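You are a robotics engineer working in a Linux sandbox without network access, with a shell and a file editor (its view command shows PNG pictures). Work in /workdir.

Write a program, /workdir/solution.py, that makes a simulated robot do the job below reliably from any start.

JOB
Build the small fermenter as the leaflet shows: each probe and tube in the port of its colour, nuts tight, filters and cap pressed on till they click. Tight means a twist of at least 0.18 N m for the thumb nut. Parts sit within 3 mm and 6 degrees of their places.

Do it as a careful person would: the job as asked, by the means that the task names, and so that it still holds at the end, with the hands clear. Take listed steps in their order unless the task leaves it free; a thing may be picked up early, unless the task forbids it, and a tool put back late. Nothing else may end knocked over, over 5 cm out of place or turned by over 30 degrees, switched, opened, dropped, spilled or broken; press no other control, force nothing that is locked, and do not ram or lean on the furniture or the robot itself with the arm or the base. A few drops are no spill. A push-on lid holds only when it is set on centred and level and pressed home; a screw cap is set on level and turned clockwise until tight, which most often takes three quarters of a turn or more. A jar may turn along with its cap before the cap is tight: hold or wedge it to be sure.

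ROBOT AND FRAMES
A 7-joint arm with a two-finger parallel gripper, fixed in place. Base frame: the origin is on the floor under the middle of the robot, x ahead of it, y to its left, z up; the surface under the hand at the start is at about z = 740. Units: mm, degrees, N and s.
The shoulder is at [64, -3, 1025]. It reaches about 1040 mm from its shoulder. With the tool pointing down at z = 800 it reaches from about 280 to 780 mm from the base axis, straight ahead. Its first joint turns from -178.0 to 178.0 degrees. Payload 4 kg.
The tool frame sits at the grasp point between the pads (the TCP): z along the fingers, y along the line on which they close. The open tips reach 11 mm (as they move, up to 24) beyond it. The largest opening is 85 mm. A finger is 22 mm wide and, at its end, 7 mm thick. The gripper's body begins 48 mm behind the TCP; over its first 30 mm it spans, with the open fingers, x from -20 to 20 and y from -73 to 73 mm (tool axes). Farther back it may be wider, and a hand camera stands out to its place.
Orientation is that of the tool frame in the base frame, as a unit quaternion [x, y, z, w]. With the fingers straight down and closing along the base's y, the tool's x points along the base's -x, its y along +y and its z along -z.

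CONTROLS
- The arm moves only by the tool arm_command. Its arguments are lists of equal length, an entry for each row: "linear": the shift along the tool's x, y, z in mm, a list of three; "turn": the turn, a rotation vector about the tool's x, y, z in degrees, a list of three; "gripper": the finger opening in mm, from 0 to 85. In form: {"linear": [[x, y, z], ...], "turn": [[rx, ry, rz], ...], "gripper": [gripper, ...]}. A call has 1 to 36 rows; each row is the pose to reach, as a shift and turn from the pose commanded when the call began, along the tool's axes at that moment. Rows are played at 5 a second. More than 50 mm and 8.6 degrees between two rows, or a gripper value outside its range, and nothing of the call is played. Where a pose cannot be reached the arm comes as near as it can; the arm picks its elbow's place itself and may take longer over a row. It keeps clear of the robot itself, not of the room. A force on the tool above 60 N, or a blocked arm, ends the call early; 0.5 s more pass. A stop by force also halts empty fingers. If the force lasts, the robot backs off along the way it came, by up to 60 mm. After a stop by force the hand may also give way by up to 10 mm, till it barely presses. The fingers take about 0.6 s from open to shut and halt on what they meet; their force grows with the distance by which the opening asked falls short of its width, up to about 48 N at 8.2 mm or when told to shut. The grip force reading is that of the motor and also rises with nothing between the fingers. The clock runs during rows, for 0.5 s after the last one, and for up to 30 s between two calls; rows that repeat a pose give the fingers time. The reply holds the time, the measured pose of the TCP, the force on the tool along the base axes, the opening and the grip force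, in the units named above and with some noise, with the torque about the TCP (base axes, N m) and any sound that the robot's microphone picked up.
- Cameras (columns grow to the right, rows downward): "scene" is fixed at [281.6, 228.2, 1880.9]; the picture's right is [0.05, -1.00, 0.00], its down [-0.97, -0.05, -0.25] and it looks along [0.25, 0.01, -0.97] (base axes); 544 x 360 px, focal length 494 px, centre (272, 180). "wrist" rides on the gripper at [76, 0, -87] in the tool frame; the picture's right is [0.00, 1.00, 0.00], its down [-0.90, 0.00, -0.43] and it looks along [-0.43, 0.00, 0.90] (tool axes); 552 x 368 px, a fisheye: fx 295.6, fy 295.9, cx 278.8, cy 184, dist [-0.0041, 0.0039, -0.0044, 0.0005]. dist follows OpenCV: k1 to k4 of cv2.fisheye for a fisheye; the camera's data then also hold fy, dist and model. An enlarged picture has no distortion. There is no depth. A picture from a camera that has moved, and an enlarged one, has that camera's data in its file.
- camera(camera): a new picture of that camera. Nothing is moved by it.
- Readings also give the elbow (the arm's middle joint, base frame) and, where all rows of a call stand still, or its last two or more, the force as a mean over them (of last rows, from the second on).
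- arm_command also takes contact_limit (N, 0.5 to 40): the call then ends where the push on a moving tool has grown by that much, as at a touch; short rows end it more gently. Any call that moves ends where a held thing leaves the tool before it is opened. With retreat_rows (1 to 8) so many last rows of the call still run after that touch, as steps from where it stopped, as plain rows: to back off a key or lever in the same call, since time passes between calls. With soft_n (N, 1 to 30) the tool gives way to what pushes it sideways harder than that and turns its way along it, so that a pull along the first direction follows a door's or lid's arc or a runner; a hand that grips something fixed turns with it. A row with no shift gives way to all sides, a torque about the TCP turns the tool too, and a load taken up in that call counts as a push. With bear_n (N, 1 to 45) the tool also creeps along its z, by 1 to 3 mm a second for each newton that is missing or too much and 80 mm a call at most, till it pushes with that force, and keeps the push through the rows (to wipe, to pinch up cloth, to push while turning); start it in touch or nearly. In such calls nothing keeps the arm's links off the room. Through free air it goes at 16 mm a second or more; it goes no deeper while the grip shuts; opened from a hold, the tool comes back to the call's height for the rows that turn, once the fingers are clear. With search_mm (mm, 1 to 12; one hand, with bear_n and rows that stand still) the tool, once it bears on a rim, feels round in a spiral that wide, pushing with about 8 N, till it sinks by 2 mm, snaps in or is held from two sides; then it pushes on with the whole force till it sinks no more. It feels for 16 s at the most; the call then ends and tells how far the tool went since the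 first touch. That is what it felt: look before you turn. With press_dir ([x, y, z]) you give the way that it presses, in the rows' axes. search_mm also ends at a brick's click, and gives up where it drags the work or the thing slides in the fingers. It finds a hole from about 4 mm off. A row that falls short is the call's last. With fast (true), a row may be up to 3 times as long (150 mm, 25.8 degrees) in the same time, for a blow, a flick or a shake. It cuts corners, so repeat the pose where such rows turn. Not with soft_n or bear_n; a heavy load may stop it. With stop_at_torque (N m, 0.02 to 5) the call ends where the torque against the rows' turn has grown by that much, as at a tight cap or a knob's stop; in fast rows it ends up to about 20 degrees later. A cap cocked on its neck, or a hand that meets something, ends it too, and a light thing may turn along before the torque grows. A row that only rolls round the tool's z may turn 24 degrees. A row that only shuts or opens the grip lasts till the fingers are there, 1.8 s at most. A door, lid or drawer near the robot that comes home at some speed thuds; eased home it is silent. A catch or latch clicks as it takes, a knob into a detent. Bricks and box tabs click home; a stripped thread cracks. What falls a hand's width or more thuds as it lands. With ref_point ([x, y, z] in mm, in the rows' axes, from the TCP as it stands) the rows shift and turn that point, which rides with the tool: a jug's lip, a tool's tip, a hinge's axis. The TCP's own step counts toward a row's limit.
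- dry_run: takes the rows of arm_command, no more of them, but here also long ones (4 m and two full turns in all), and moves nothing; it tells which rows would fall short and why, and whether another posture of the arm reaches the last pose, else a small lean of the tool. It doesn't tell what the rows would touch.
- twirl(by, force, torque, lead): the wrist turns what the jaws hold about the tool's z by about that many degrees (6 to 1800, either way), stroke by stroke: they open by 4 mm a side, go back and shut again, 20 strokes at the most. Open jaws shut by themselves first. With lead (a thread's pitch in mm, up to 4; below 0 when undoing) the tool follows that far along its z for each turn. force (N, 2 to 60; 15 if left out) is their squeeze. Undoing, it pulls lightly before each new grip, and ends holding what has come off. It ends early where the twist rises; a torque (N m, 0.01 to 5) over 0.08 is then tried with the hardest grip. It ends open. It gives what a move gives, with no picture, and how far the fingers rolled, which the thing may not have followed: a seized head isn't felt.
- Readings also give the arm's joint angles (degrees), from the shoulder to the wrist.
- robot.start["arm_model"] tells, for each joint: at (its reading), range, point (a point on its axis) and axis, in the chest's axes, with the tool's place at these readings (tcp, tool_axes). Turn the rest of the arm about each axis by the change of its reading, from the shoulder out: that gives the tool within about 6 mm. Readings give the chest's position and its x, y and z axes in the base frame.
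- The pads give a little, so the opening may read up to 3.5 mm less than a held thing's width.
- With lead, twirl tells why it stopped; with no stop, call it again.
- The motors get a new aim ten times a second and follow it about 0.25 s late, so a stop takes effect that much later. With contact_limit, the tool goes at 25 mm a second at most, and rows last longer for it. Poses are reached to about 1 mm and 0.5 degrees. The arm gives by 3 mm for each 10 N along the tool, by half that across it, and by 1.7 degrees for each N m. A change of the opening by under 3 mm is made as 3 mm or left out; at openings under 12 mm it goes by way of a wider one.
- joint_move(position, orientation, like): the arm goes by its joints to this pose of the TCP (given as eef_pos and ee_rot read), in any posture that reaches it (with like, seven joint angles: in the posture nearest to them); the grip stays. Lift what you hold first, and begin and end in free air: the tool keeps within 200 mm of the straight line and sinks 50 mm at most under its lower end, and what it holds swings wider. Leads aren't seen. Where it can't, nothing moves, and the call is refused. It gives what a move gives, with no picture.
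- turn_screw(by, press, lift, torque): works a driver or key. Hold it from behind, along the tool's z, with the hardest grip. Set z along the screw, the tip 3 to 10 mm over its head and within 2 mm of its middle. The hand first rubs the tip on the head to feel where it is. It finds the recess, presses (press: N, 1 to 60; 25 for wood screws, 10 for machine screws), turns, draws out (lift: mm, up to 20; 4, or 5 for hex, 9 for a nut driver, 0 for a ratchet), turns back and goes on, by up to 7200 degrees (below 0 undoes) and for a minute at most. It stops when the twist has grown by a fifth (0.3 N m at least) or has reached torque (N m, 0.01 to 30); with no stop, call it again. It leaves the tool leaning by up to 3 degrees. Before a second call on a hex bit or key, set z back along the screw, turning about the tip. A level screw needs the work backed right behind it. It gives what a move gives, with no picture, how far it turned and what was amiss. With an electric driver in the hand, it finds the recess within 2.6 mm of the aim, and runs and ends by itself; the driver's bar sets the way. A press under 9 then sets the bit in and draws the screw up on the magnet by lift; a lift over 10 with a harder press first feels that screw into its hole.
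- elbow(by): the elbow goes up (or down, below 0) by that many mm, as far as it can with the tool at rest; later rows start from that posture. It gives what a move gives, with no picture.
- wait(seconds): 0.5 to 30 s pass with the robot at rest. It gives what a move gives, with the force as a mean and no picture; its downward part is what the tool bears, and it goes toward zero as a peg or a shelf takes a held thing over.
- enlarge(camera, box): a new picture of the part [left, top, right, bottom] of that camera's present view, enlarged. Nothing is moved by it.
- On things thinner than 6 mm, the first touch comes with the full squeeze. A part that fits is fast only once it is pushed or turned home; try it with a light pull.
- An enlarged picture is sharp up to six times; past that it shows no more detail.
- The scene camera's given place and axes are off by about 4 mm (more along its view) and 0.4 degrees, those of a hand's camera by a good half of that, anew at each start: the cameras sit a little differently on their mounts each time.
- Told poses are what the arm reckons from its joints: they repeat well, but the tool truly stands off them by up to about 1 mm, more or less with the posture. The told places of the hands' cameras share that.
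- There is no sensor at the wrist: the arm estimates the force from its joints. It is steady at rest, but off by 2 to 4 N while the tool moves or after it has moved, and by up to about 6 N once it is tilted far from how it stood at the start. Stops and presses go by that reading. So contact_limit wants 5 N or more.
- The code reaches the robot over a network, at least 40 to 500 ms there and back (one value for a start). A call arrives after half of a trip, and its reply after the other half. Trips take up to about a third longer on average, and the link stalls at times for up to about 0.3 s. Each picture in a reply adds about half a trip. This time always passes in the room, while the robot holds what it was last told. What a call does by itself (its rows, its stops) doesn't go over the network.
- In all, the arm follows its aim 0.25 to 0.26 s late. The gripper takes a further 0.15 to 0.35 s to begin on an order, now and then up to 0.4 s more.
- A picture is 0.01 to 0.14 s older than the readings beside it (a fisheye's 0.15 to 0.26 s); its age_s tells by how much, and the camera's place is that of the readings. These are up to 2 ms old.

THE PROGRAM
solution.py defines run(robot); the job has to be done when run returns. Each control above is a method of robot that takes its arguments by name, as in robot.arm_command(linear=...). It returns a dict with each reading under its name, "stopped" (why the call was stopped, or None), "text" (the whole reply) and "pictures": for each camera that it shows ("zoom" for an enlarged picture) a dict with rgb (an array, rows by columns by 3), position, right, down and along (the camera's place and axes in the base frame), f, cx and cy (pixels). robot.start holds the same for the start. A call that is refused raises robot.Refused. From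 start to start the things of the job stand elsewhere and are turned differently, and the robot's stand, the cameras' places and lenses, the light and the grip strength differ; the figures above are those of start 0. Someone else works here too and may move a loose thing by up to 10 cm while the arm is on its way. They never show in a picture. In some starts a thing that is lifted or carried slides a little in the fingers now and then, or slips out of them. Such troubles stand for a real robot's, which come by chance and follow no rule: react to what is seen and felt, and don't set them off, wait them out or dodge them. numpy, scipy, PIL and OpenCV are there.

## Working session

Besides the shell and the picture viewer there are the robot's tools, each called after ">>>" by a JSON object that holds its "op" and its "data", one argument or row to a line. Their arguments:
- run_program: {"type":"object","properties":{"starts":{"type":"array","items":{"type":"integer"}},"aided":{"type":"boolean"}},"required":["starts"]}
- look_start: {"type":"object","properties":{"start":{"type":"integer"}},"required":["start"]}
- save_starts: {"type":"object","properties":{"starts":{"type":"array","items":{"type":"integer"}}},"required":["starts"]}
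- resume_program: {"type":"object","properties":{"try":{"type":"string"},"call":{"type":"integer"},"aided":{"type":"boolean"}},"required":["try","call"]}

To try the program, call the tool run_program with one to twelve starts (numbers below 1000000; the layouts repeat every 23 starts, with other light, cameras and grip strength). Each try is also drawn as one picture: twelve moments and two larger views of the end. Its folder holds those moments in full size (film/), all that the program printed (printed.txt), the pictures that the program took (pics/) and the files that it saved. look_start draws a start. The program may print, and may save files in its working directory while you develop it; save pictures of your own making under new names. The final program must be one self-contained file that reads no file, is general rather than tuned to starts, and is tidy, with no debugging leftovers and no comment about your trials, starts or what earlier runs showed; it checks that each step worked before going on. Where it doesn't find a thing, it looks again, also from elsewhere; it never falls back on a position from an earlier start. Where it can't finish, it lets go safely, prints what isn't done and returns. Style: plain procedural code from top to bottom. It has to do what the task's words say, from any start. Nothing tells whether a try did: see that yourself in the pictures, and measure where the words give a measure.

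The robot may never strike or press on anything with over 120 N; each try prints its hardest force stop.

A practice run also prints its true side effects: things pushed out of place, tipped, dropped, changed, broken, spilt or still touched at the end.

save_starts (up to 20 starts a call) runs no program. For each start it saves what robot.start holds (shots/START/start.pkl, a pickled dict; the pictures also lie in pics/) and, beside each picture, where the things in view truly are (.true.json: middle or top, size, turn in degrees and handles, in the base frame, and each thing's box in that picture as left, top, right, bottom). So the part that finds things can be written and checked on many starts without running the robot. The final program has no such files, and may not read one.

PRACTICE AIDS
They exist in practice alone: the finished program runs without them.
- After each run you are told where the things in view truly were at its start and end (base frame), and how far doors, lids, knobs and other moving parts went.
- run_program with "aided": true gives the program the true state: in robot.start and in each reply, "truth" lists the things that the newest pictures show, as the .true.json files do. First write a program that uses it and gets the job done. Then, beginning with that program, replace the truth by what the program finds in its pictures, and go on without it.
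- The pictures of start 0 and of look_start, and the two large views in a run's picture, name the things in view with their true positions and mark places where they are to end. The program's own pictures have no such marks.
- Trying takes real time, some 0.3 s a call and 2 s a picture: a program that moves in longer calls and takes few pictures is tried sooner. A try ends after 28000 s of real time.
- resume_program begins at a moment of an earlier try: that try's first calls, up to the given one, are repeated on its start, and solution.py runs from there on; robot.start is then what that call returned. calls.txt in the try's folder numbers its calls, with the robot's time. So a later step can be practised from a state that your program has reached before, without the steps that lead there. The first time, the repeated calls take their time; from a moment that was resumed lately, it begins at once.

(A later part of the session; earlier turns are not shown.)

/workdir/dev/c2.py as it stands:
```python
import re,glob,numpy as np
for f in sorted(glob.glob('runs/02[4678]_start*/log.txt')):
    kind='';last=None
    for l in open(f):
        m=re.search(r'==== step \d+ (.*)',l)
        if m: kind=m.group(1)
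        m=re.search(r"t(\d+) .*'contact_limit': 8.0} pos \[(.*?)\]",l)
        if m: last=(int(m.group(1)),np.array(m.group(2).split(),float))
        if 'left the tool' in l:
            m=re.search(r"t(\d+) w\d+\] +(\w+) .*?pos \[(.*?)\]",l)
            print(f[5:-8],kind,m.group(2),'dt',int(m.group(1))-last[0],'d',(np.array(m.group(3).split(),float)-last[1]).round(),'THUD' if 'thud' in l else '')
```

>>> {"op": "run_program", "data": {
  "starts": [18,19,23,24,25,26,27,28,29,30,31,32],
  "aided": true
}}

```text
start 18: the program ran to its end; ended at 1513 s after 823 calls; force stops 0; side effects: none; picture: runs/029_start18/film.png
truly, at the start (base frame, mm): fermenter vessel middle [616.0, 175.0, 808.0], turned 105.0 degrees; stirrer shaft middle [683.0, -84.0, 812.0], turned -87.0 degrees; impeller middle [549.0, 327.0, 749.0], turned 173.0 degrees; impeller middle [434.0, 176.0, 749.0], turned 74.0 degrees; spacer sleeve middle [635.0, 324.0, 750.0], turned 25.0 degrees; gasket ring middle [571.0, -58.0, 754.0], turned -85.0 degrees; head plate middle [644.0, 472.0, 756.0], turned -98.0 degrees; air sparger middle [728.0, -11.0, 811.0], turned -87.0 degrees; harvest tube middle [680.0, -36.0, 803.0], turned -87.0 degrees; acidity probe middle [729.0, -58.0, 801.0], turned -87.0 degrees; oxygen probe middle [732.0, -106.0, 801.0], turned -87.0 degrees; temperature probe middle [734.0, -154.0, 801.0], turned -87.0 degrees; exhaust condenser middle [685.0, -132.0, 793.0], turned -87.0 degrees; stirrer motor middle [647.0, 617.0, 776.0], turned -78.0 degrees; thumb nut middle [490.0, 526.0, 747.0], turned -86.0 degrees; thumb nut middle [371.0, 234.0, 747.0], turned -124.0 degrees
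truly, at the end (base frame, mm): fermenter vessel middle [617.0, 176.0, 808.0], turned 105.0 degrees; head plate middle [617.0, 176.0, 866.0], turned 105.0 degrees; air sparger middle [642.0, 151.0, 831.0], turned -148.0 degrees; harvest tube middle [627.0, 212.0, 839.0], turned 33.0 degrees; acidity probe middle [653.0, 186.0, 847.0], turned -125.0 degrees; oxygen probe middle [591.0, 202.0, 847.0], turned 44.0 degrees; temperature probe middle [607.0, 141.0, 847.0], turned 132.0 degrees; exhaust condenser middle [581.0, 167.0, 883.0], turned 13.0 degrees; stirrer motor middle [617.0, 177.0, 897.0], turned -138.0 degrees; thumb nut middle [675.0, 134.0, 867.0], turned -144.0 degrees; thumb nut middle [647.0, 241.0, 867.0], turned -161.0 degrees; thumb nut middle [547.0, 157.0, 867.0], turned 98.0 degrees; air filter middle [643.0, 150.0, 901.0], turned 98.0 degrees; exhaust filter middle [581.0, 167.0, 935.0], turned 151.0 degrees; tube cap middle [626.0, 212.0, 897.0], turned -155.0 degrees

start 19: the program ran to its end; ended at 1322 s after 726 calls; force stops 0; side effects: none; picture: runs/029_start19/film.png
truly, at the start (base frame, mm): fermenter vessel middle [627.0, 61.0, 808.0], turned -91.0 degrees; stirrer shaft middle [681.0, -175.0, 812.0], turned -82.0 degrees; impeller middle [384.0, 226.0, 749.0], turned -97.0 degrees; impeller middle [468.0, 194.0, 749.0], turned -123.0 degrees; spacer sleeve middle [583.0, 199.0, 750.0], turned 178.0 degrees; gasket ring middle [436.0, -10.0, 754.0], turned -66.0 degrees; head plate middle [639.0, 334.0, 756.0], turned -94.0 degrees; air sparger middle [721.0, -98.0, 811.0], turned -82.0 degrees; harvest tube middle [675.0, -128.0, 803.0], turned -82.0 degrees; acidity probe middle [726.0,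 -145.0, 801.0], turned -82.0 degrees; oxygen probe middle [732.0, -193.0, 801.0], turned -82.0 degrees; temperature probe middle [739.0, -240.0, 801.0], turned -82.0 degrees; exhaust condenser middle [688.0, -223.0, 793.0], turned -82.0 degrees; stirrer motor middle [592.0, 556.0, 776.0], turned -160.0 degrees; thumb nut middle [467.0, 353.0, 747.0], turned 97.0 degrees; thumb nut middle [511.0, 460.0, 747.0], turned -127.0 degrees
truly, at the end (base frame, mm): fermenter vessel middle [627.0, 60.0, 808.0], turned -90.0 degrees; head plate middle [627.0, 59.0, 866.0], turned -90.0 degrees; air sparger middle [608.0, 91.0, 831.0], turned 18.0 degrees; harvest tube middle [609.0, 26.0, 839.0], turned -82.0 degrees; acidity probe middle [591.0, 59.0, 847.0], turned 57.0 degrees; oxygen probe middle [645.0, 26.0, 847.0], turned 18.0 degrees; temperature probe middle [645.0, 91.0, 847.0], turned 18.0 degrees; exhaust condenser middle [664.0, 59.0, 883.0], turned -22.0 degrees; stirrer motor middle [627.0, 60.0, 897.0], turned 150.0 degrees; thumb nut middle [580.0, 5.0, 867.0], turned 52.0 degrees; thumb nut middle [699.0, 60.0, 867.0], turned -173.0 degrees; thumb nut middle [581.0, 116.0, 867.0], turned -165.0 degrees; air filter middle [609.0, 92.0, 901.0], turned -16.0 degrees; exhaust filter middle [664.0, 59.0, 935.0], turned 134.0 degrees; tube cap middle [608.0, 28.0, 897.0], turned -4.0 degrees

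start 23: the program ran to its end; ended at 1396 s after 749 calls; force stops 0; side effects: none; picture: runs/029_start23/film.png
truly, at the start (base frame, mm): fermenter vessel middle [603.0, 162.0, 808.0], turned -96.0 degrees; stirrer shaft middle [669.0, -58.0, 812.0], turned -92.0 degrees; impeller middle [421.0, 414.0, 749.0], turned 115.0 degrees; impeller middle [579.0, -166.0, 749.0], turned -56.0 degrees; spacer sleeve middle [412.0, 135.0, 750.0], turned -161.0 degrees; gasket ring middle [557.0, -37.0, 754.0], turned -96.0 degrees; head plate middle [619.0, 414.0, 756.0], turned 38.0 degrees; air sparger middle [720.0, 12.0, 811.0], turned -92.0 degrees; harvest tube middle [670.0, -10.0, 803.0], turned -92.0 degrees; acidity probe middle [717.0, -35.0, 801.0], turned -92.0 degrees; oxygen probe middle [716.0, -83.0, 801.0], turned -92.0 degrees; temperature probe middle [715.0, -131.0, 801.0], turned -92.0 degrees; exhaust condenser middle [667.0, -106.0, 793.0], turned -92.0 degrees; stirrer motor middle [632.0, 705.0, 776.0], turned 111.0 degrees; thumb nut middle [398.0, 190.0, 747.0], turned 23.0 degrees; thumb nut middle [480.0, 622.0, 747.0], turned 14.0 degrees
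truly, at the end (base frame, mm): fermenter vessel middle [603.0, 162.0, 808.0], turned -96.0 degrees; head plate middle [604.0, 163.0, 866.0], turned -95.0 degrees; air sparger middle [589.0, 197.0, 831.0], turned 67.0 degrees; harvest tube middle [583.0, 133.0, 839.0], turned -53.0 degrees; acidity probe middle [567.0, 167.0, 847.0], turned 47.0 degrees; oxygen probe middle [619.0, 128.0, 847.0], turned -72.0 degrees; temperature probe middle [626.0, 193.0, 847.0], turned -1.0 degrees; exhaust condenser middle [641.0, 159.0, 883.0], turned -61.0 degrees; stirrer motor middle [604.0, 162.0, 897.0], turned 20.0 degrees; thumb nut middle [552.0, 112.0, 867.0], turned -25.0 degrees; thumb nut middle [563.0, 222.0, 867.0], turned -43.0 degrees; thumb nut middle [675.0, 155.0, 867.0], turned 148.0 degrees; air filter middle [588.0, 196.0, 901.0], turned -95.0 degrees; exhaust filter middle [641.0, 159.0, 935.0], turned 39.0 degrees; tube cap middle [582.0, 132.0, 897.0], turned -70.0 degrees

start 24: the program ran to its end; ended at 1646 s after 763 calls; force stops 0; side effects: none; picture: runs/029_start24/film.png
truly, at the start (base frame, mm): fermenter vessel middle [593.0, 179.0, 808.0], turned 99.0 degrees; stirrer shaft middle [690.0, -128.0, 812.0], turned -95.0 degrees; impeller middle [432.0, 305.0, 749.0], turned -60.0 degrees; impeller middle [423.0, 150.0, 749.0], turned 142.0 degrees; spacer sleeve middle [459.0, 36.0, 750.0], turned 81.0 degrees; gasket ring middle [483.0, -87.0, 754.0], turned -91.0 degrees; head plate middle [652.0, 420.0, 756.0], turned -85.0 degrees; air sparger middle [745.0, -61.0, 811.0], turned -95.0 degrees; harvest tube middle [694.0, -80.0, 803.0], turned -95.0 degrees; acidity probe middle [740.0, -108.0, 801.0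], turned -95.0 degrees; oxygen probe middle [736.0, -156.0, 801.0], turned -95.0 degrees; temperature probe middle [732.0, -204.0, 801.0], turned -95.0 degrees; exhaust condenser middle [686.0, -176.0, 793.0], turned -95.0 degrees; stirrer motor middle [735.0, 239.0, 776.0], turned -3.0 degrees; thumb nut middle [326.0, 176.0, 747.0], turned 179.0 degrees; thumb nut middle [361.0, 351.0, 747.0], turned 109.0 degrees
truly, at the end (base frame, mm): fermenter vessel middle [593.0, 179.0, 808.0], turned 99.0 degrees; head plate middle [593.0, 179.0, 866.0], turned 98.0 degrees; air sparger middle [615.0, 151.0, 831.0], turned -124.0 degrees; harvest tube middle [605.0, 214.0, 839.0], turned -93.0 degrees; acidity probe middle [628.0, 185.0, 847.0], turned -125.0 degrees; oxygen probe middle [570.0, 208.0, 847.0], turned 45.0 degrees; temperature probe middle [579.0, 145.0, 847.0], turned 128.0 degrees; exhaust condenser middle [556.0, 174.0, 883.0], turned -3.0 degrees; stirrer motor middle [593.0, 179.0, 897.0], turned -13.0 degrees; thumb nut middle [630.0, 240.0, 867.0], turned -166.0 degrees; thumb nut middle [521.0, 168.0, 867.0], turned 65.0 degrees; thumb nut middle [647.0, 131.0, 867.0], turned -34.0 degrees; air filter middle [616.0, 150.0, 901.0], turned 101.0 degrees; exhaust filter middle [556.0, 174.0, 935.0], turned -116.0 degrees; tube cap middle [607.0, 213.0, 897.0], turned 72.0 degrees

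start 25: the program ran to its end; ended at 1819 s after 853 calls; force stops 0; side effects: none; picture: runs/029_start25/film.png
truly, at the start (base frame, mm): fermenter vessel middle [674.0, 174.0, 808.0], turned -97.0 degrees; stirrer shaft middle [727.0, -78.0, 812.0], turned -94.0 degrees; impeller middle [513.0, 336.0, 749.0], turned -174.0 degrees; impeller middle [420.0, 314.0, 749.0], turned 88.0 degrees; spacer sleeve middle [483.0, -106.0, 750.0], turned -16.0 degrees; gasket ring middle [590.0, -22.0, 754.0], turned -98.0 degrees; head plate middle [679.0, 495.0, 756.0], turned -177.0 degrees; air sparger middle [781.0, -10.0, 811.0], turned -94.0 degrees; harvest tube middle [730.0, -30.0, 803.0], turned -94.0 degrees; acidity probe middle [777.0, -57.0, 801.0], turned -94.0 degrees; oxygen probe middle [773.0, -105.0, 801.0], turned -94.0 degrees; temperature probe middle [770.0, -153.0, 801.0], turned -94.0 degrees; exhaust condenser middle [724.0, -126.0, 793.0], turned -94.0 degrees; stirrer motor middle [328.0, 399.0, 776.0], turned 123.0 degrees; thumb nut middle [453.0, 382.0, 747.0], turned 1.0 degrees; thumb nut middle [477.0, 196.0, 747.0], turned -149.0 degrees
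truly, at the end (base frame, mm): fermenter vessel middle [674.0, 174.0, 808.0], turned -97.0 degrees; head plate middle [675.0, 174.0, 866.0], turned -97.0 degrees; air sparger middle [661.0, 209.0, 831.0], turned -172.0 degrees; harvest tube middle [653.0, 145.0, 839.0], turned -45.0 degrees; acidity probe middle [639.0, 178.0, 847.0], turned -144.0 degrees; oxygen probe middle [690.0, 139.0, 847.0], turned -74.0 degrees; temperature probe middle [698.0, 203.0, 847.0], turned -24.0 degrees; exhaust condenser middle [712.0, 169.0, 883.0], turned -54.0 degrees; stirrer motor middle [675.0, 174.0, 897.0], turned 83.0 degrees; thumb nut middle [746.0, 166.0, 867.0], turned -56.0 degrees; thumb nut middle [622.0, 125.0, 867.0], turned 178.0 degrees; thumb nut middle [635.0, 234.0, 867.0], turned -30.0 degrees; air filter middle [660.0, 207.0, 901.0], turned 148.0 degrees; exhaust filter middle [712.0, 169.0, 935.0], turned 14.0 degrees; tube cap middle [652.0, 144.0, 897.0], turned -53.0 degrees

start 26: the program ran to its end; ended at 1422 s after 767 calls; force stops 0; side effects: none; picture: runs/029_start26/film.png
truly, at the start (base frame, mm): fermenter vessel middle [631.0, 146.0, 808.0], turned 87.0 degrees; stirrer shaft middle [674.0, -138.0, 812.0], turned -76.0 degrees; impeller middle [484.0, 482.0, 749.0], turned 107.0 degrees; impeller middle [435.0, 212.0, 749.0], turned -8.0 degrees; spacer sleeve middle [530.0, -186.0, 750.0], turned 11.0 degrees; gasket ring middle [469.0, -76.0, 754.0], turned -100.0 degrees; head plate middle [643.0, 391.0, 756.0], turned -72.0 degrees; air sparger middle [705.0, -57.0, 811.0], turned -76.0 degrees; harvest tube middle [663.0, -91.0, 803.0], turned -76.0 degrees; acidity probe middle [715.0, -103.0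, 801.0], turned -76.0 degrees; oxygen probe middle [727.0, -149.0, 801.0], turned -76.0 degrees; temperature probe middle [739.0, -196.0, 801.0], turned -76.0 degrees; exhaust condenser middle [686.0, -184.0, 793.0], turned -76.0 degrees; stirrer motor middle [360.0, 490.0, 776.0], turned -38.0 degrees; thumb nut middle [464.0, 574.0, 747.0], turned -121.0 degrees; thumb nut middle [403.0, 134.0, 747.0], turned -105.0 degrees
truly, at the end (base frame, mm): fermenter vessel middle [631.0, 147.0, 808.0], turned 87.0 degrees; impeller middle [630.0, 146.0, 789.0], turned -23.0 degrees; head plate middle [631.0, 146.0, 866.0], turned 87.0 degrees; air sparger middle [648.0, 115.0, 831.0], turned -33.0 degrees; harvest tube middle [651.0, 177.0, 839.0], turned -34.0 degrees; acidity probe middle [668.0, 145.0, 847.0], turned 4.0 degrees; oxygen probe middle [614.0, 180.0, 847.0], turned 64.0 degrees; temperature probe middle [610.0, 115.0, 847.0], turned 154.0 degrees; exhaust condenser middle [594.0, 149.0, 883.0], turned 4.0 degrees; stirrer motor middle [632.0, 147.0, 897.0], turned -79.0 degrees; thumb nut middle [674.0, 89.0, 867.0], turned 152.0 degrees; thumb nut middle [680.0, 199.0, 867.0], turned -135.0 degrees; thumb nut middle [559.0, 151.0, 867.0], turned -144.0 degrees; air filter middle [648.0, 113.0, 901.0], turned -93.0 degrees; exhaust filter middle [594.0, 149.0, 935.0], turned 25.0 degrees; tube cap middle [652.0, 177.0, 897.0], turned 144.0 degrees

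start 27: the program ran to its end; ended at 1585 s after 740 calls; force stops 0; side effects: none; picture: runs/029_start27/film.png
truly, at the start (base frame, mm): fermenter vessel middle [641.0, 79.0, 808.0], turned -92.0 degrees; stirrer shaft middle [679.0, -172.0, 812.0], turned -89.0 degrees; impeller middle [362.0, 248.0, 749.0], turned 140.0 degrees; impeller middle [383.0, -132.0, 749.0], turned -105.0 degrees; spacer sleeve middle [510.0, 84.0, 750.0], turned 126.0 degrees; gasket ring middle [496.0, -106.0, 754.0], turned -88.0 degrees; head plate middle [612.0, 322.0, 756.0], turned 2.0 degrees; air sparger middle [727.0, -100.0, 811.0], turned -89.0 degrees; harvest tube middle [678.0, -124.0, 803.0], turned -89.0 degrees; acidity probe middle [727.0, -147.0, 801.0], turned -89.0 degrees; oxygen probe middle [728.0, -195.0, 801.0], turned -89.0 degrees; temperature probe middle [729.0, -243.0, 801.0], turned -89.0 degrees; exhaust condenser middle [680.0, -220.0, 793.0], turned -89.0 degrees; stirrer motor middle [543.0, 497.0, 776.0], turned 131.0 degrees; thumb nut middle [309.0, 394.0, 747.0], turned -148.0 degrees; thumb nut middle [641.0, 494.0, 747.0], turned -45.0 degrees
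truly, at the end (base frame, mm): fermenter vessel middle [641.0, 80.0, 808.0], turned -92.0 degrees; head plate middle [641.0, 80.0, 866.0], turned -93.0 degrees; air sparger middle [623.0, 113.0, 831.0], turned 50.0 degrees; harvest tube middle [620.0, 50.0, 839.0], turned 2.0 degrees; acidity probe middle [603.0, 81.0, 847.0], turned 21.0 degrees; oxygen probe middle [658.0, 47.0, 847.0], turned 31.0 degrees; temperature probe middle [661.0, 111.0, 847.0], turned -20.0 degrees; exhaust condenser middle [678.0, 79.0, 883.0], turned -19.0 degrees; stirrer motor middle [641.0, 80.0, 897.0], turned 80.0 degrees; thumb nut middle [593.0, 26.0, 867.0], turned 146.0 degrees; thumb nut middle [597.0, 137.0, 867.0], turned -105.0 degrees; thumb nut middle [713.0, 77.0, 867.0], turned -113.0 degrees; air filter middle [624.0, 113.0, 901.0], turned -149.0 degrees; exhaust filter middle [678.0, 79.0, 935.0], turned -1.0 degrees; tube cap middle [621.0, 48.0, 897.0], turned -104.0 degrees

start 28: the program ran to its end; ended at 1579 s after 793 calls; force stops 0; side effects: none; picture: runs/029_start28/film.png
truly, at the start (base frame, mm): fermenter vessel middle [646.0, 224.0, 808.0], turned -79.0 degrees; stirrer shaft middle [691.0, -42.0, 812.0], turned -99.0 degrees; impeller middle [443.0, 158.0, 749.0], turned 52.0 degrees; impeller middle [366.0, 212.0, 749.0], turned 7.0 degrees; spacer sleeve middle [427.0, 319.0, 750.0], turned 97.0 degrees; gasket ring middle [545.0, -67.0, 754.0], turned -57.0 degrees; head plate middle [650.0, 433.0, 756.0], turned -84.0 degrees; air sparger middle [751.0, 20.0, 811.0], turned -99.0 degrees; harvest tube middle [698.0, 5.0, 803.0], turned -99.0 degrees; acidity probe middle [742.0, -26.0, 801.0], turned -99.0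 degrees; oxygen probe middle [735.0, -74.0, 801.0], turned -99.0 degrees; temperature probe middle [727.0, -121.0, 801.0], turned -99.0 degrees; exhaust condenser middle [683.0, -90.0, 793.0], turned -99.0 degrees; stirrer motor middle [506.0, 483.0, 776.0], turned 59.0 degrees; thumb nut middle [563.0, 89.0, 747.0], turned -26.0 degrees; thumb nut middle [648.0, 688.0, 747.0], turned 101.0 degrees
truly, at the end (base frame, mm): fermenter vessel middle [646.0, 224.0, 808.0], turned -79.0 degrees; head plate middle [646.0, 223.0, 866.0], turned -80.0 degrees; air sparger middle [622.0, 250.0, 831.0], turned -98.0 degrees; harvest tube middle [635.0, 188.0, 839.0], turned -127.0 degrees; acidity probe middle [610.0, 217.0, 847.0], turned -119.0 degrees; oxygen probe middle [671.0, 195.0, 847.0], turned -177.0 degrees; temperature probe middle [658.0, 258.0, 847.0], turned -58.0 degrees; exhaust condenser middle [683.0, 230.0, 883.0], turned -59.0 degrees; stirrer motor middle [647.0, 223.0, 897.0], turned 19.0 degrees; thumb nut middle [611.0, 161.0, 867.0], turned -29.0 degrees; thumb nut middle [590.0, 269.0, 867.0], turned -21.0 degrees; thumb nut middle [717.0, 237.0, 867.0], turned -41.0 degrees; air filter middle [622.0, 252.0, 901.0], turned 11.0 degrees; exhaust filter middle [683.0, 230.0, 935.0], turned -166.0 degrees; tube cap middle [633.0, 188.0, 897.0], turned 17.0 degrees

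start 29: the program ran to its end; ended at 1530 s after 760 calls; force stops 0; side effects: none; picture: runs/029_start29/film.png
truly, at the start (base frame, mm): fermenter vessel middle [620.0, 212.0, 808.0], turned -4.0 degrees; stirrer shaft middle [704.0, -118.0, 812.0], turned -91.0 degrees; impeller middle [467.0, 486.0, 749.0], turned -1.0 degrees; impeller middle [706.0, 39.0, 749.0], turned -72.0 degrees; spacer sleeve middle [791.0, 40.0, 750.0], turned -58.0 degrees; gasket ring middle [573.0, -58.0, 754.0], turned -105.0 degrees; head plate middle [704.0, 407.0, 756.0], turned -86.0 degrees; air sparger middle [755.0, -48.0, 811.0], turned -91.0 degrees; harvest tube middle [705.0, -70.0, 803.0], turned -91.0 degrees; acidity probe middle [753.0, -95.0, 801.0], turned -91.0 degrees; oxygen probe middle [752.0, -143.0, 801.0], turned -91.0 degrees; temperature probe middle [751.0, -191.0, 801.0], turned -91.0 degrees; exhaust condenser middle [703.0, -166.0, 793.0], turned -91.0 degrees; stirrer motor middle [658.0, 599.0, 776.0], turned 86.0 degrees; thumb nut middle [747.0, 230.0, 747.0], turned -40.0 degrees; thumb nut middle [378.0, 171.0, 747.0], turned -75.0 degrees
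truly, at the end (base frame, mm): fermenter vessel middle [620.0, 211.0, 808.0], turned -5.0 degrees; impeller middle [620.0, 210.0, 789.0], turned -10.0 degrees; head plate middle [620.0, 210.0, 866.0], turned -5.0 degrees; air sparger middle [586.0, 193.0, 831.0], turned -52.0 degrees; harvest tube middle [650.0, 188.0, 839.0], turned -140.0 degrees; acidity probe middle [617.0, 173.0, 847.0], turned 29.0 degrees; oxygen probe middle [654.0, 226.0, 847.0], turned -31.0 degrees; temperature probe middle [590.0, 230.0, 847.0], turned -72.0 degrees; exhaust condenser middle [624.0, 247.0, 883.0], turned -90.0 degrees; stirrer motor middle [621.0, 210.0, 897.0], turned 115.0 degrees; thumb nut middle [626.0, 282.0, 867.0], turned -137.0 degrees; thumb nut middle [671.0, 160.0, 867.0], turned -162.0 degrees; thumb nut middle [561.0, 169.0, 867.0], turned -38.0 degrees; air filter middle [587.0, 195.0, 901.0], turned -56.0 degrees; exhaust filter middle [624.0, 247.0, 935.0], turned -92.0 degrees; tube cap middle [651.0, 189.0, 897.0], turned -143.0 degrees

start 30: the program ran to its end; ended at 1670 s after 756 calls; force stops 0; side effects: none; picture: runs/029_start30/film.png
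truly, at the start (base frame, mm): fermenter vessel middle [604.0, 235.0, 808.0], turned -81.0 degrees; stirrer shaft middle [673.0, 21.0, 812.0], turned -92.0 degrees; impeller middle [388.0, 227.0, 749.0], turned -90.0 degrees; impeller middle [443.0, -25.0, 749.0], turned 142.0 degrees; spacer sleeve middle [423.0, 403.0, 750.0], turned 116.0 degrees; gasket ring middle [554.0, 14.0, 754.0], turned -90.0 degrees; head plate middle [648.0, 475.0, 756.0], turned -80.0 degrees; air sparger middle [725.0, 90.0, 811.0], turned -92.0 degrees; harvest tube middle [675.0, 69.0, 803.0], turned -92.0 degrees; acidity probe middle [722.0, 43.0, 801.0], turned -92.0 degrees; oxygen probe middle [720.0, -5.0, 801.0], turned -92.0 degrees; temperature probe middle [718.0, -53.0, 801.0], turned -92.0 degrees; exhaust condenser middle [671.0, -27.0, 793.0], turned -92.0 degrees; stirrer motor middle [490.0, 741.0, 776.0], turned -73.0 degrees; thumb nut middle [627.0, 629.0, 747.0], turned 94.0 degrees; thumb nut middle [424.0, 335.0, 747.0], turned -116.0 degrees
truly, at the end (base frame, mm): fermenter vessel middle [604.0, 235.0, 808.0], turned -81.0 degrees; head plate middle [605.0, 234.0, 866.0], turned -80.0 degrees; air sparger middle [583.0, 264.0, 831.0], turned 79.0 degrees; harvest tube middle [593.0, 199.0, 839.0], turned -51.0 degrees; acidity probe middle [569.0, 228.0, 847.0], turned 158.0 degrees; oxygen probe middle [629.0, 205.0, 847.0], turned -12.0 degrees; temperature probe middle [618.0, 270.0, 847.0], turned -5.0 degrees; exhaust condenser middle [642.0, 241.0, 883.0], turned -52.0 degrees; stirrer motor middle [605.0, 235.0, 897.0], turned -143.0 degrees; thumb nut middle [550.0, 282.0, 867.0], turned 138.0 degrees; thumb nut middle [568.0, 173.0, 867.0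], turned -163.0 degrees; thumb nut middle [676.0, 246.0, 867.0], turned -170.0 degrees; air filter middle [581.0, 263.0, 901.0], turned 29.0 degrees; exhaust filter middle [642.0, 241.0, 935.0], turned -93.0 degrees; tube cap middle [592.0, 200.0, 897.0], turned 171.0 degrees

start 31: the program ran to its end; ended at 1367 s after 739 calls; force stops 0; side effects: none; picture: runs/029_start31/film.png
truly, at the start (base frame, mm): fermenter vessel middle [634.0, 5.0, 808.0], turned -89.0 degrees; stirrer shaft middle [678.0, -240.0, 812.0], turned -88.0 degrees; impeller middle [459.0, 161.0, 749.0], turned 27.0 degrees; impeller middle [534.0, 137.0, 749.0], turned 6.0 degrees; spacer sleeve middle [448.0, 214.0, 750.0], turned 173.0 degrees; gasket ring middle [452.0, -111.0, 754.0], turned -87.0 degrees; head plate middle [638.0, 318.0, 756.0], turned -91.0 degrees; air sparger middle [724.0, -168.0, 811.0], turned -88.0 degrees; harvest tube middle [676.0, -193.0, 803.0], turned -88.0 degrees; acidity probe middle [725.0, -215.0, 801.0], turned -88.0 degrees; oxygen probe middle [727.0, -263.0, 801.0], turned -88.0 degrees; temperature probe middle [728.0, -311.0, 801.0], turned -88.0 degrees; exhaust condenser middle [680.0, -288.0, 793.0], turned -88.0 degrees; stirrer motor middle [700.0, 137.0, 776.0], turned 61.0 degrees; thumb nut middle [425.0, 69.0, 747.0], turned 48.0 degrees; thumb nut middle [697.0, 205.0, 747.0], turned -178.0 degrees
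truly, at the end (base frame, mm): fermenter vessel middle [633.0, 4.0, 808.0], turned -89.0 degrees; head plate middle [633.0, 3.0, 866.0], turned -89.0 degrees; air sparger middle [614.0, 34.0, 831.0], turned 52.0 degrees; harvest tube middle [614.0, -30.0, 839.0], turned 10.0 degrees; acidity probe middle [597.0, 2.0, 847.0], turned 52.0 degrees; oxygen probe middle [652.0, -29.0, 847.0], turned 152.0 degrees; temperature probe middle [650.0, 35.0, 847.0], turned 12.0 degrees; exhaust condenser middle [671.0, 4.0, 883.0], turned -58.0 degrees; stirrer motor middle [634.0, 3.0, 897.0], turned 38.0 degrees; thumb nut middle [705.0, 5.0, 867.0], turned 30.0 degrees; thumb nut middle [586.0, 58.0, 867.0], turned 94.0 degrees; thumb nut middle [588.0, -52.0, 867.0], turned -110.0 degrees; air filter middle [614.0, 35.0, 901.0], turned -92.0 degrees; exhaust filter middle [671.0, 4.0, 935.0], turned -23.0 degrees; tube cap middle [616.0, -29.0, 897.0], turned -107.0 degrees

start 32: the program ran to its end; ended at 1451 s after 741 calls; force stops 0; side effects: none; picture: runs/029_start32/film.png
truly, at the start (base frame, mm): fermenter vessel middle [612.0, -31.0, 808.0], turned 11.0 degrees; stirrer shaft middle [684.0, -247.0, 812.0], turned -93.0 degrees; impeller middle [473.0, -127.0, 749.0], turned 1.0 degrees; impeller middle [333.0, -51.0, 749.0], turned 10.0 degrees; spacer sleeve middle [671.0, 99.0, 750.0], turned 82.0 degrees; gasket ring middle [516.0, -264.0, 754.0], turned -59.0 degrees; head plate middle [611.0, 218.0, 756.0], turned -7.0 degrees; air sparger middle [737.0, -178.0, 811.0], turned -93.0 degrees; harvest tube middle [686.0, -199.0, 803.0], turned -93.0 degrees; acidity probe middle [733.0, -225.0, 801.0], turned -93.0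 degrees; oxygen probe middle [731.0, -273.0, 801.0], turned -93.0 degrees; temperature probe middle [729.0, -321.0, 801.0], turned -93.0 degrees; exhaust condenser middle [682.0, -295.0, 793.0], turned -93.0 degrees; stirrer motor middle [582.0, 536.0, 776.0], turned 95.0 degrees; thumb nut middle [612.0, 375.0, 747.0], turned 51.0 degrees; thumb nut middle [402.0, -4.0, 747.0], turned -27.0 degrees
truly, at the end (base frame, mm): fermenter vessel middle [613.0, -31.0, 808.0], turned 11.0 degrees; head plate middle [613.0, -32.0, 866.0], turned 11.0 degrees; air sparger middle [586.0, -56.0, 831.0], turned 139.0 degrees; harvest tube middle [649.0, -45.0, 839.0], turned -71.0 degrees; acidity probe middle [621.0, -69.0, 847.0], turned -13.0 degrees; oxygen probe middle [641.0, -8.0, 847.0], turned -23.0 degrees; temperature probe middle [579.0, -20.0, 847.0], turned -63.0 degrees; exhaust condenser middle [606.0, 4.0, 883.0], turned -63.0 degrees; stirrer motor middle [614.0, -32.0, 897.0], turned 5.0 degrees; thumb nut middle [600.0, 39.0, 867.0], turned -30.0 degrees; thumb nut middle [676.0, -67.0, 867.0], turned -94.0 degrees; thumb nut middle [567.0, -87.0, 867.0], turned 110.0 degrees; air filter middle [586.0, -56.0, 901.0], turned -12.0 degrees; exhaust filter middle [606.0, 4.0, 935.0], turned 92.0 degrees; tube cap middle [648.0, -44.0, 897.0], turned 131.0 degrees
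```

```bash
cd /workdir; python sm.py 29 | cut -c1-600; cat runs/029_start*/printed.txt; python dev/c2.py | head -0; grep -H "left the tool" runs/029*/log.txt | cut -c1-200
```

```text
18 survey FA ....|gas@143 SLIP seek.78/0(0) i ..|nut@315 s SEARCH .|pur@522 SLIP seek.73/0(0) i .....|mot@672 take! seek.67/0(0) i |cap@705 s SEARCH *26 |whi@744 i *29 |blu@781 i *28 
19 survey FA ......|nut@189 s SEARCH |nut@281 s SEARCH |nut@373 s SEARCH .......|cap@618 i *19 |whi@652 i *27 |blu@689 s *19 
23 survey FA ......|nut@189 s SEARCH |nut@288 s SEARCH |nut@380 s SEARCH ......|mot@614 c13 i |cap@635 i *24 |whi@670 i *34 |blu@708 s SEARCH *21 
24 survey FA ................|cap@621 i *22 |whi@656 s SEARCH *18 |blu@691 SLIP THUD seek.96/0(0) i *22 
25 survey seek.76/0(0) FA ......|nut@195 s SEARCH .|nut@439 s SEARCH .....|spa@650 take! seek.80/0(1) SLIP THUD seek.52/87(87) R SLIP THUD seek.50/87(87) R i .|cap@748 i *2 |whi@770 i *29 |blu@809 i *28 
26 survey FA .......|nut@292 s SEARCH |nut@398 s SEARCH .......|cap@653 s *28 |whi@691 i *29 |blu@728 i *20 
27 survey FA ................|cap@626 i *28 |whi@663 i *26 |blu@700 i *30 
28 survey FA ..........|yel@546 SLIP seek.81/0(0) i ...|spa@650 c14 i .|cap@692 s *0 |whi@714 i *23 |blu@751 s *27 
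29 survey FA ..|sle@100 c14 i ..|pla@163 aside i ..........|cap@643 s *24 |whi@680 i *29 |blu@718 i *35 
30 survey FA ......|nut@189 take! seek.63/0(0) s SEARCH |nut@304 s SEARCH ........|cap@644 i SEARCH *20 |whi@681 c14 i *17 |blu@715 i *26 
31 survey FA ........|nut@382 s SEARCH .......|cap@630 s SEARCH *22 |whi@667 i *19 |blu@701 i *18 
32 survey FA ......|nut@188 s SEARCH |nut@280 s SEARCH |nut@378 s SEARCH .......|cap@626 i *26 |whi@663 i *21 |blu@698 s SEARCH *30 
runs/029_start18/log.txt:[154 t280 w5625]     arm_command {} pos [511.  -68.6 940.5] F [0.5, -0.9, -1.0] M [0.18, 0.05, -0.18] op 5.7 stopped in row 4: the held thing left the tool; the commanded pose
runs/029_start18/log.txt:[532 t979 w6694]     arm_command {} pos [ 734.  -152.9  896.8] F [0.4, -1.8, -1.6] M [0.16, 0.08, -0.33] op 8.7 stopped in row 6: the held thing left the tool; the commanded p
runs/029_start24/log.txt:[703 t1528 w7393]     joint_move {} pos [ 574.9  328.7 1019.3] F [1.8, -3.4, -0.1] M [0.04, 0.32, 0.05] op 16.0 heard: thud | stopped: the held thing left the tool; the comman
runs/029_start25/log.txt:[676 t1461 w7295]     joint_move {} pos [ 461.7  140.4 1126.6] F [-0.3, -0.9, 4.1] M [0.3, 0.08, 0.09] op 7.5 heard: thud, thud | stopped: the held thing left the tool; the co
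runs/029_start25/log.txt:[695 t1512 w7329]     arm_command {} pos [ 433.8  180.5 1037.1] F [1.0, -1.1, 2.5] M [0.52, 0.08, 0.04] op 7.2 heard: thud, thud | stopped in row 7: the held thing left the to
runs/029_start28/log.txt:[556 t1122 w6896]     arm_command {} pos [734.6 -73.4 889.4] F [0.0, 0.1, 0.8] M [0.12, -0.01, -0.37] op 7.2 stopped in row 6: the held thing left the tool; the commanded poseException ignored on flushing sys.stdout:
BrokenPipeError: [Errno 32] Broken pipe
```

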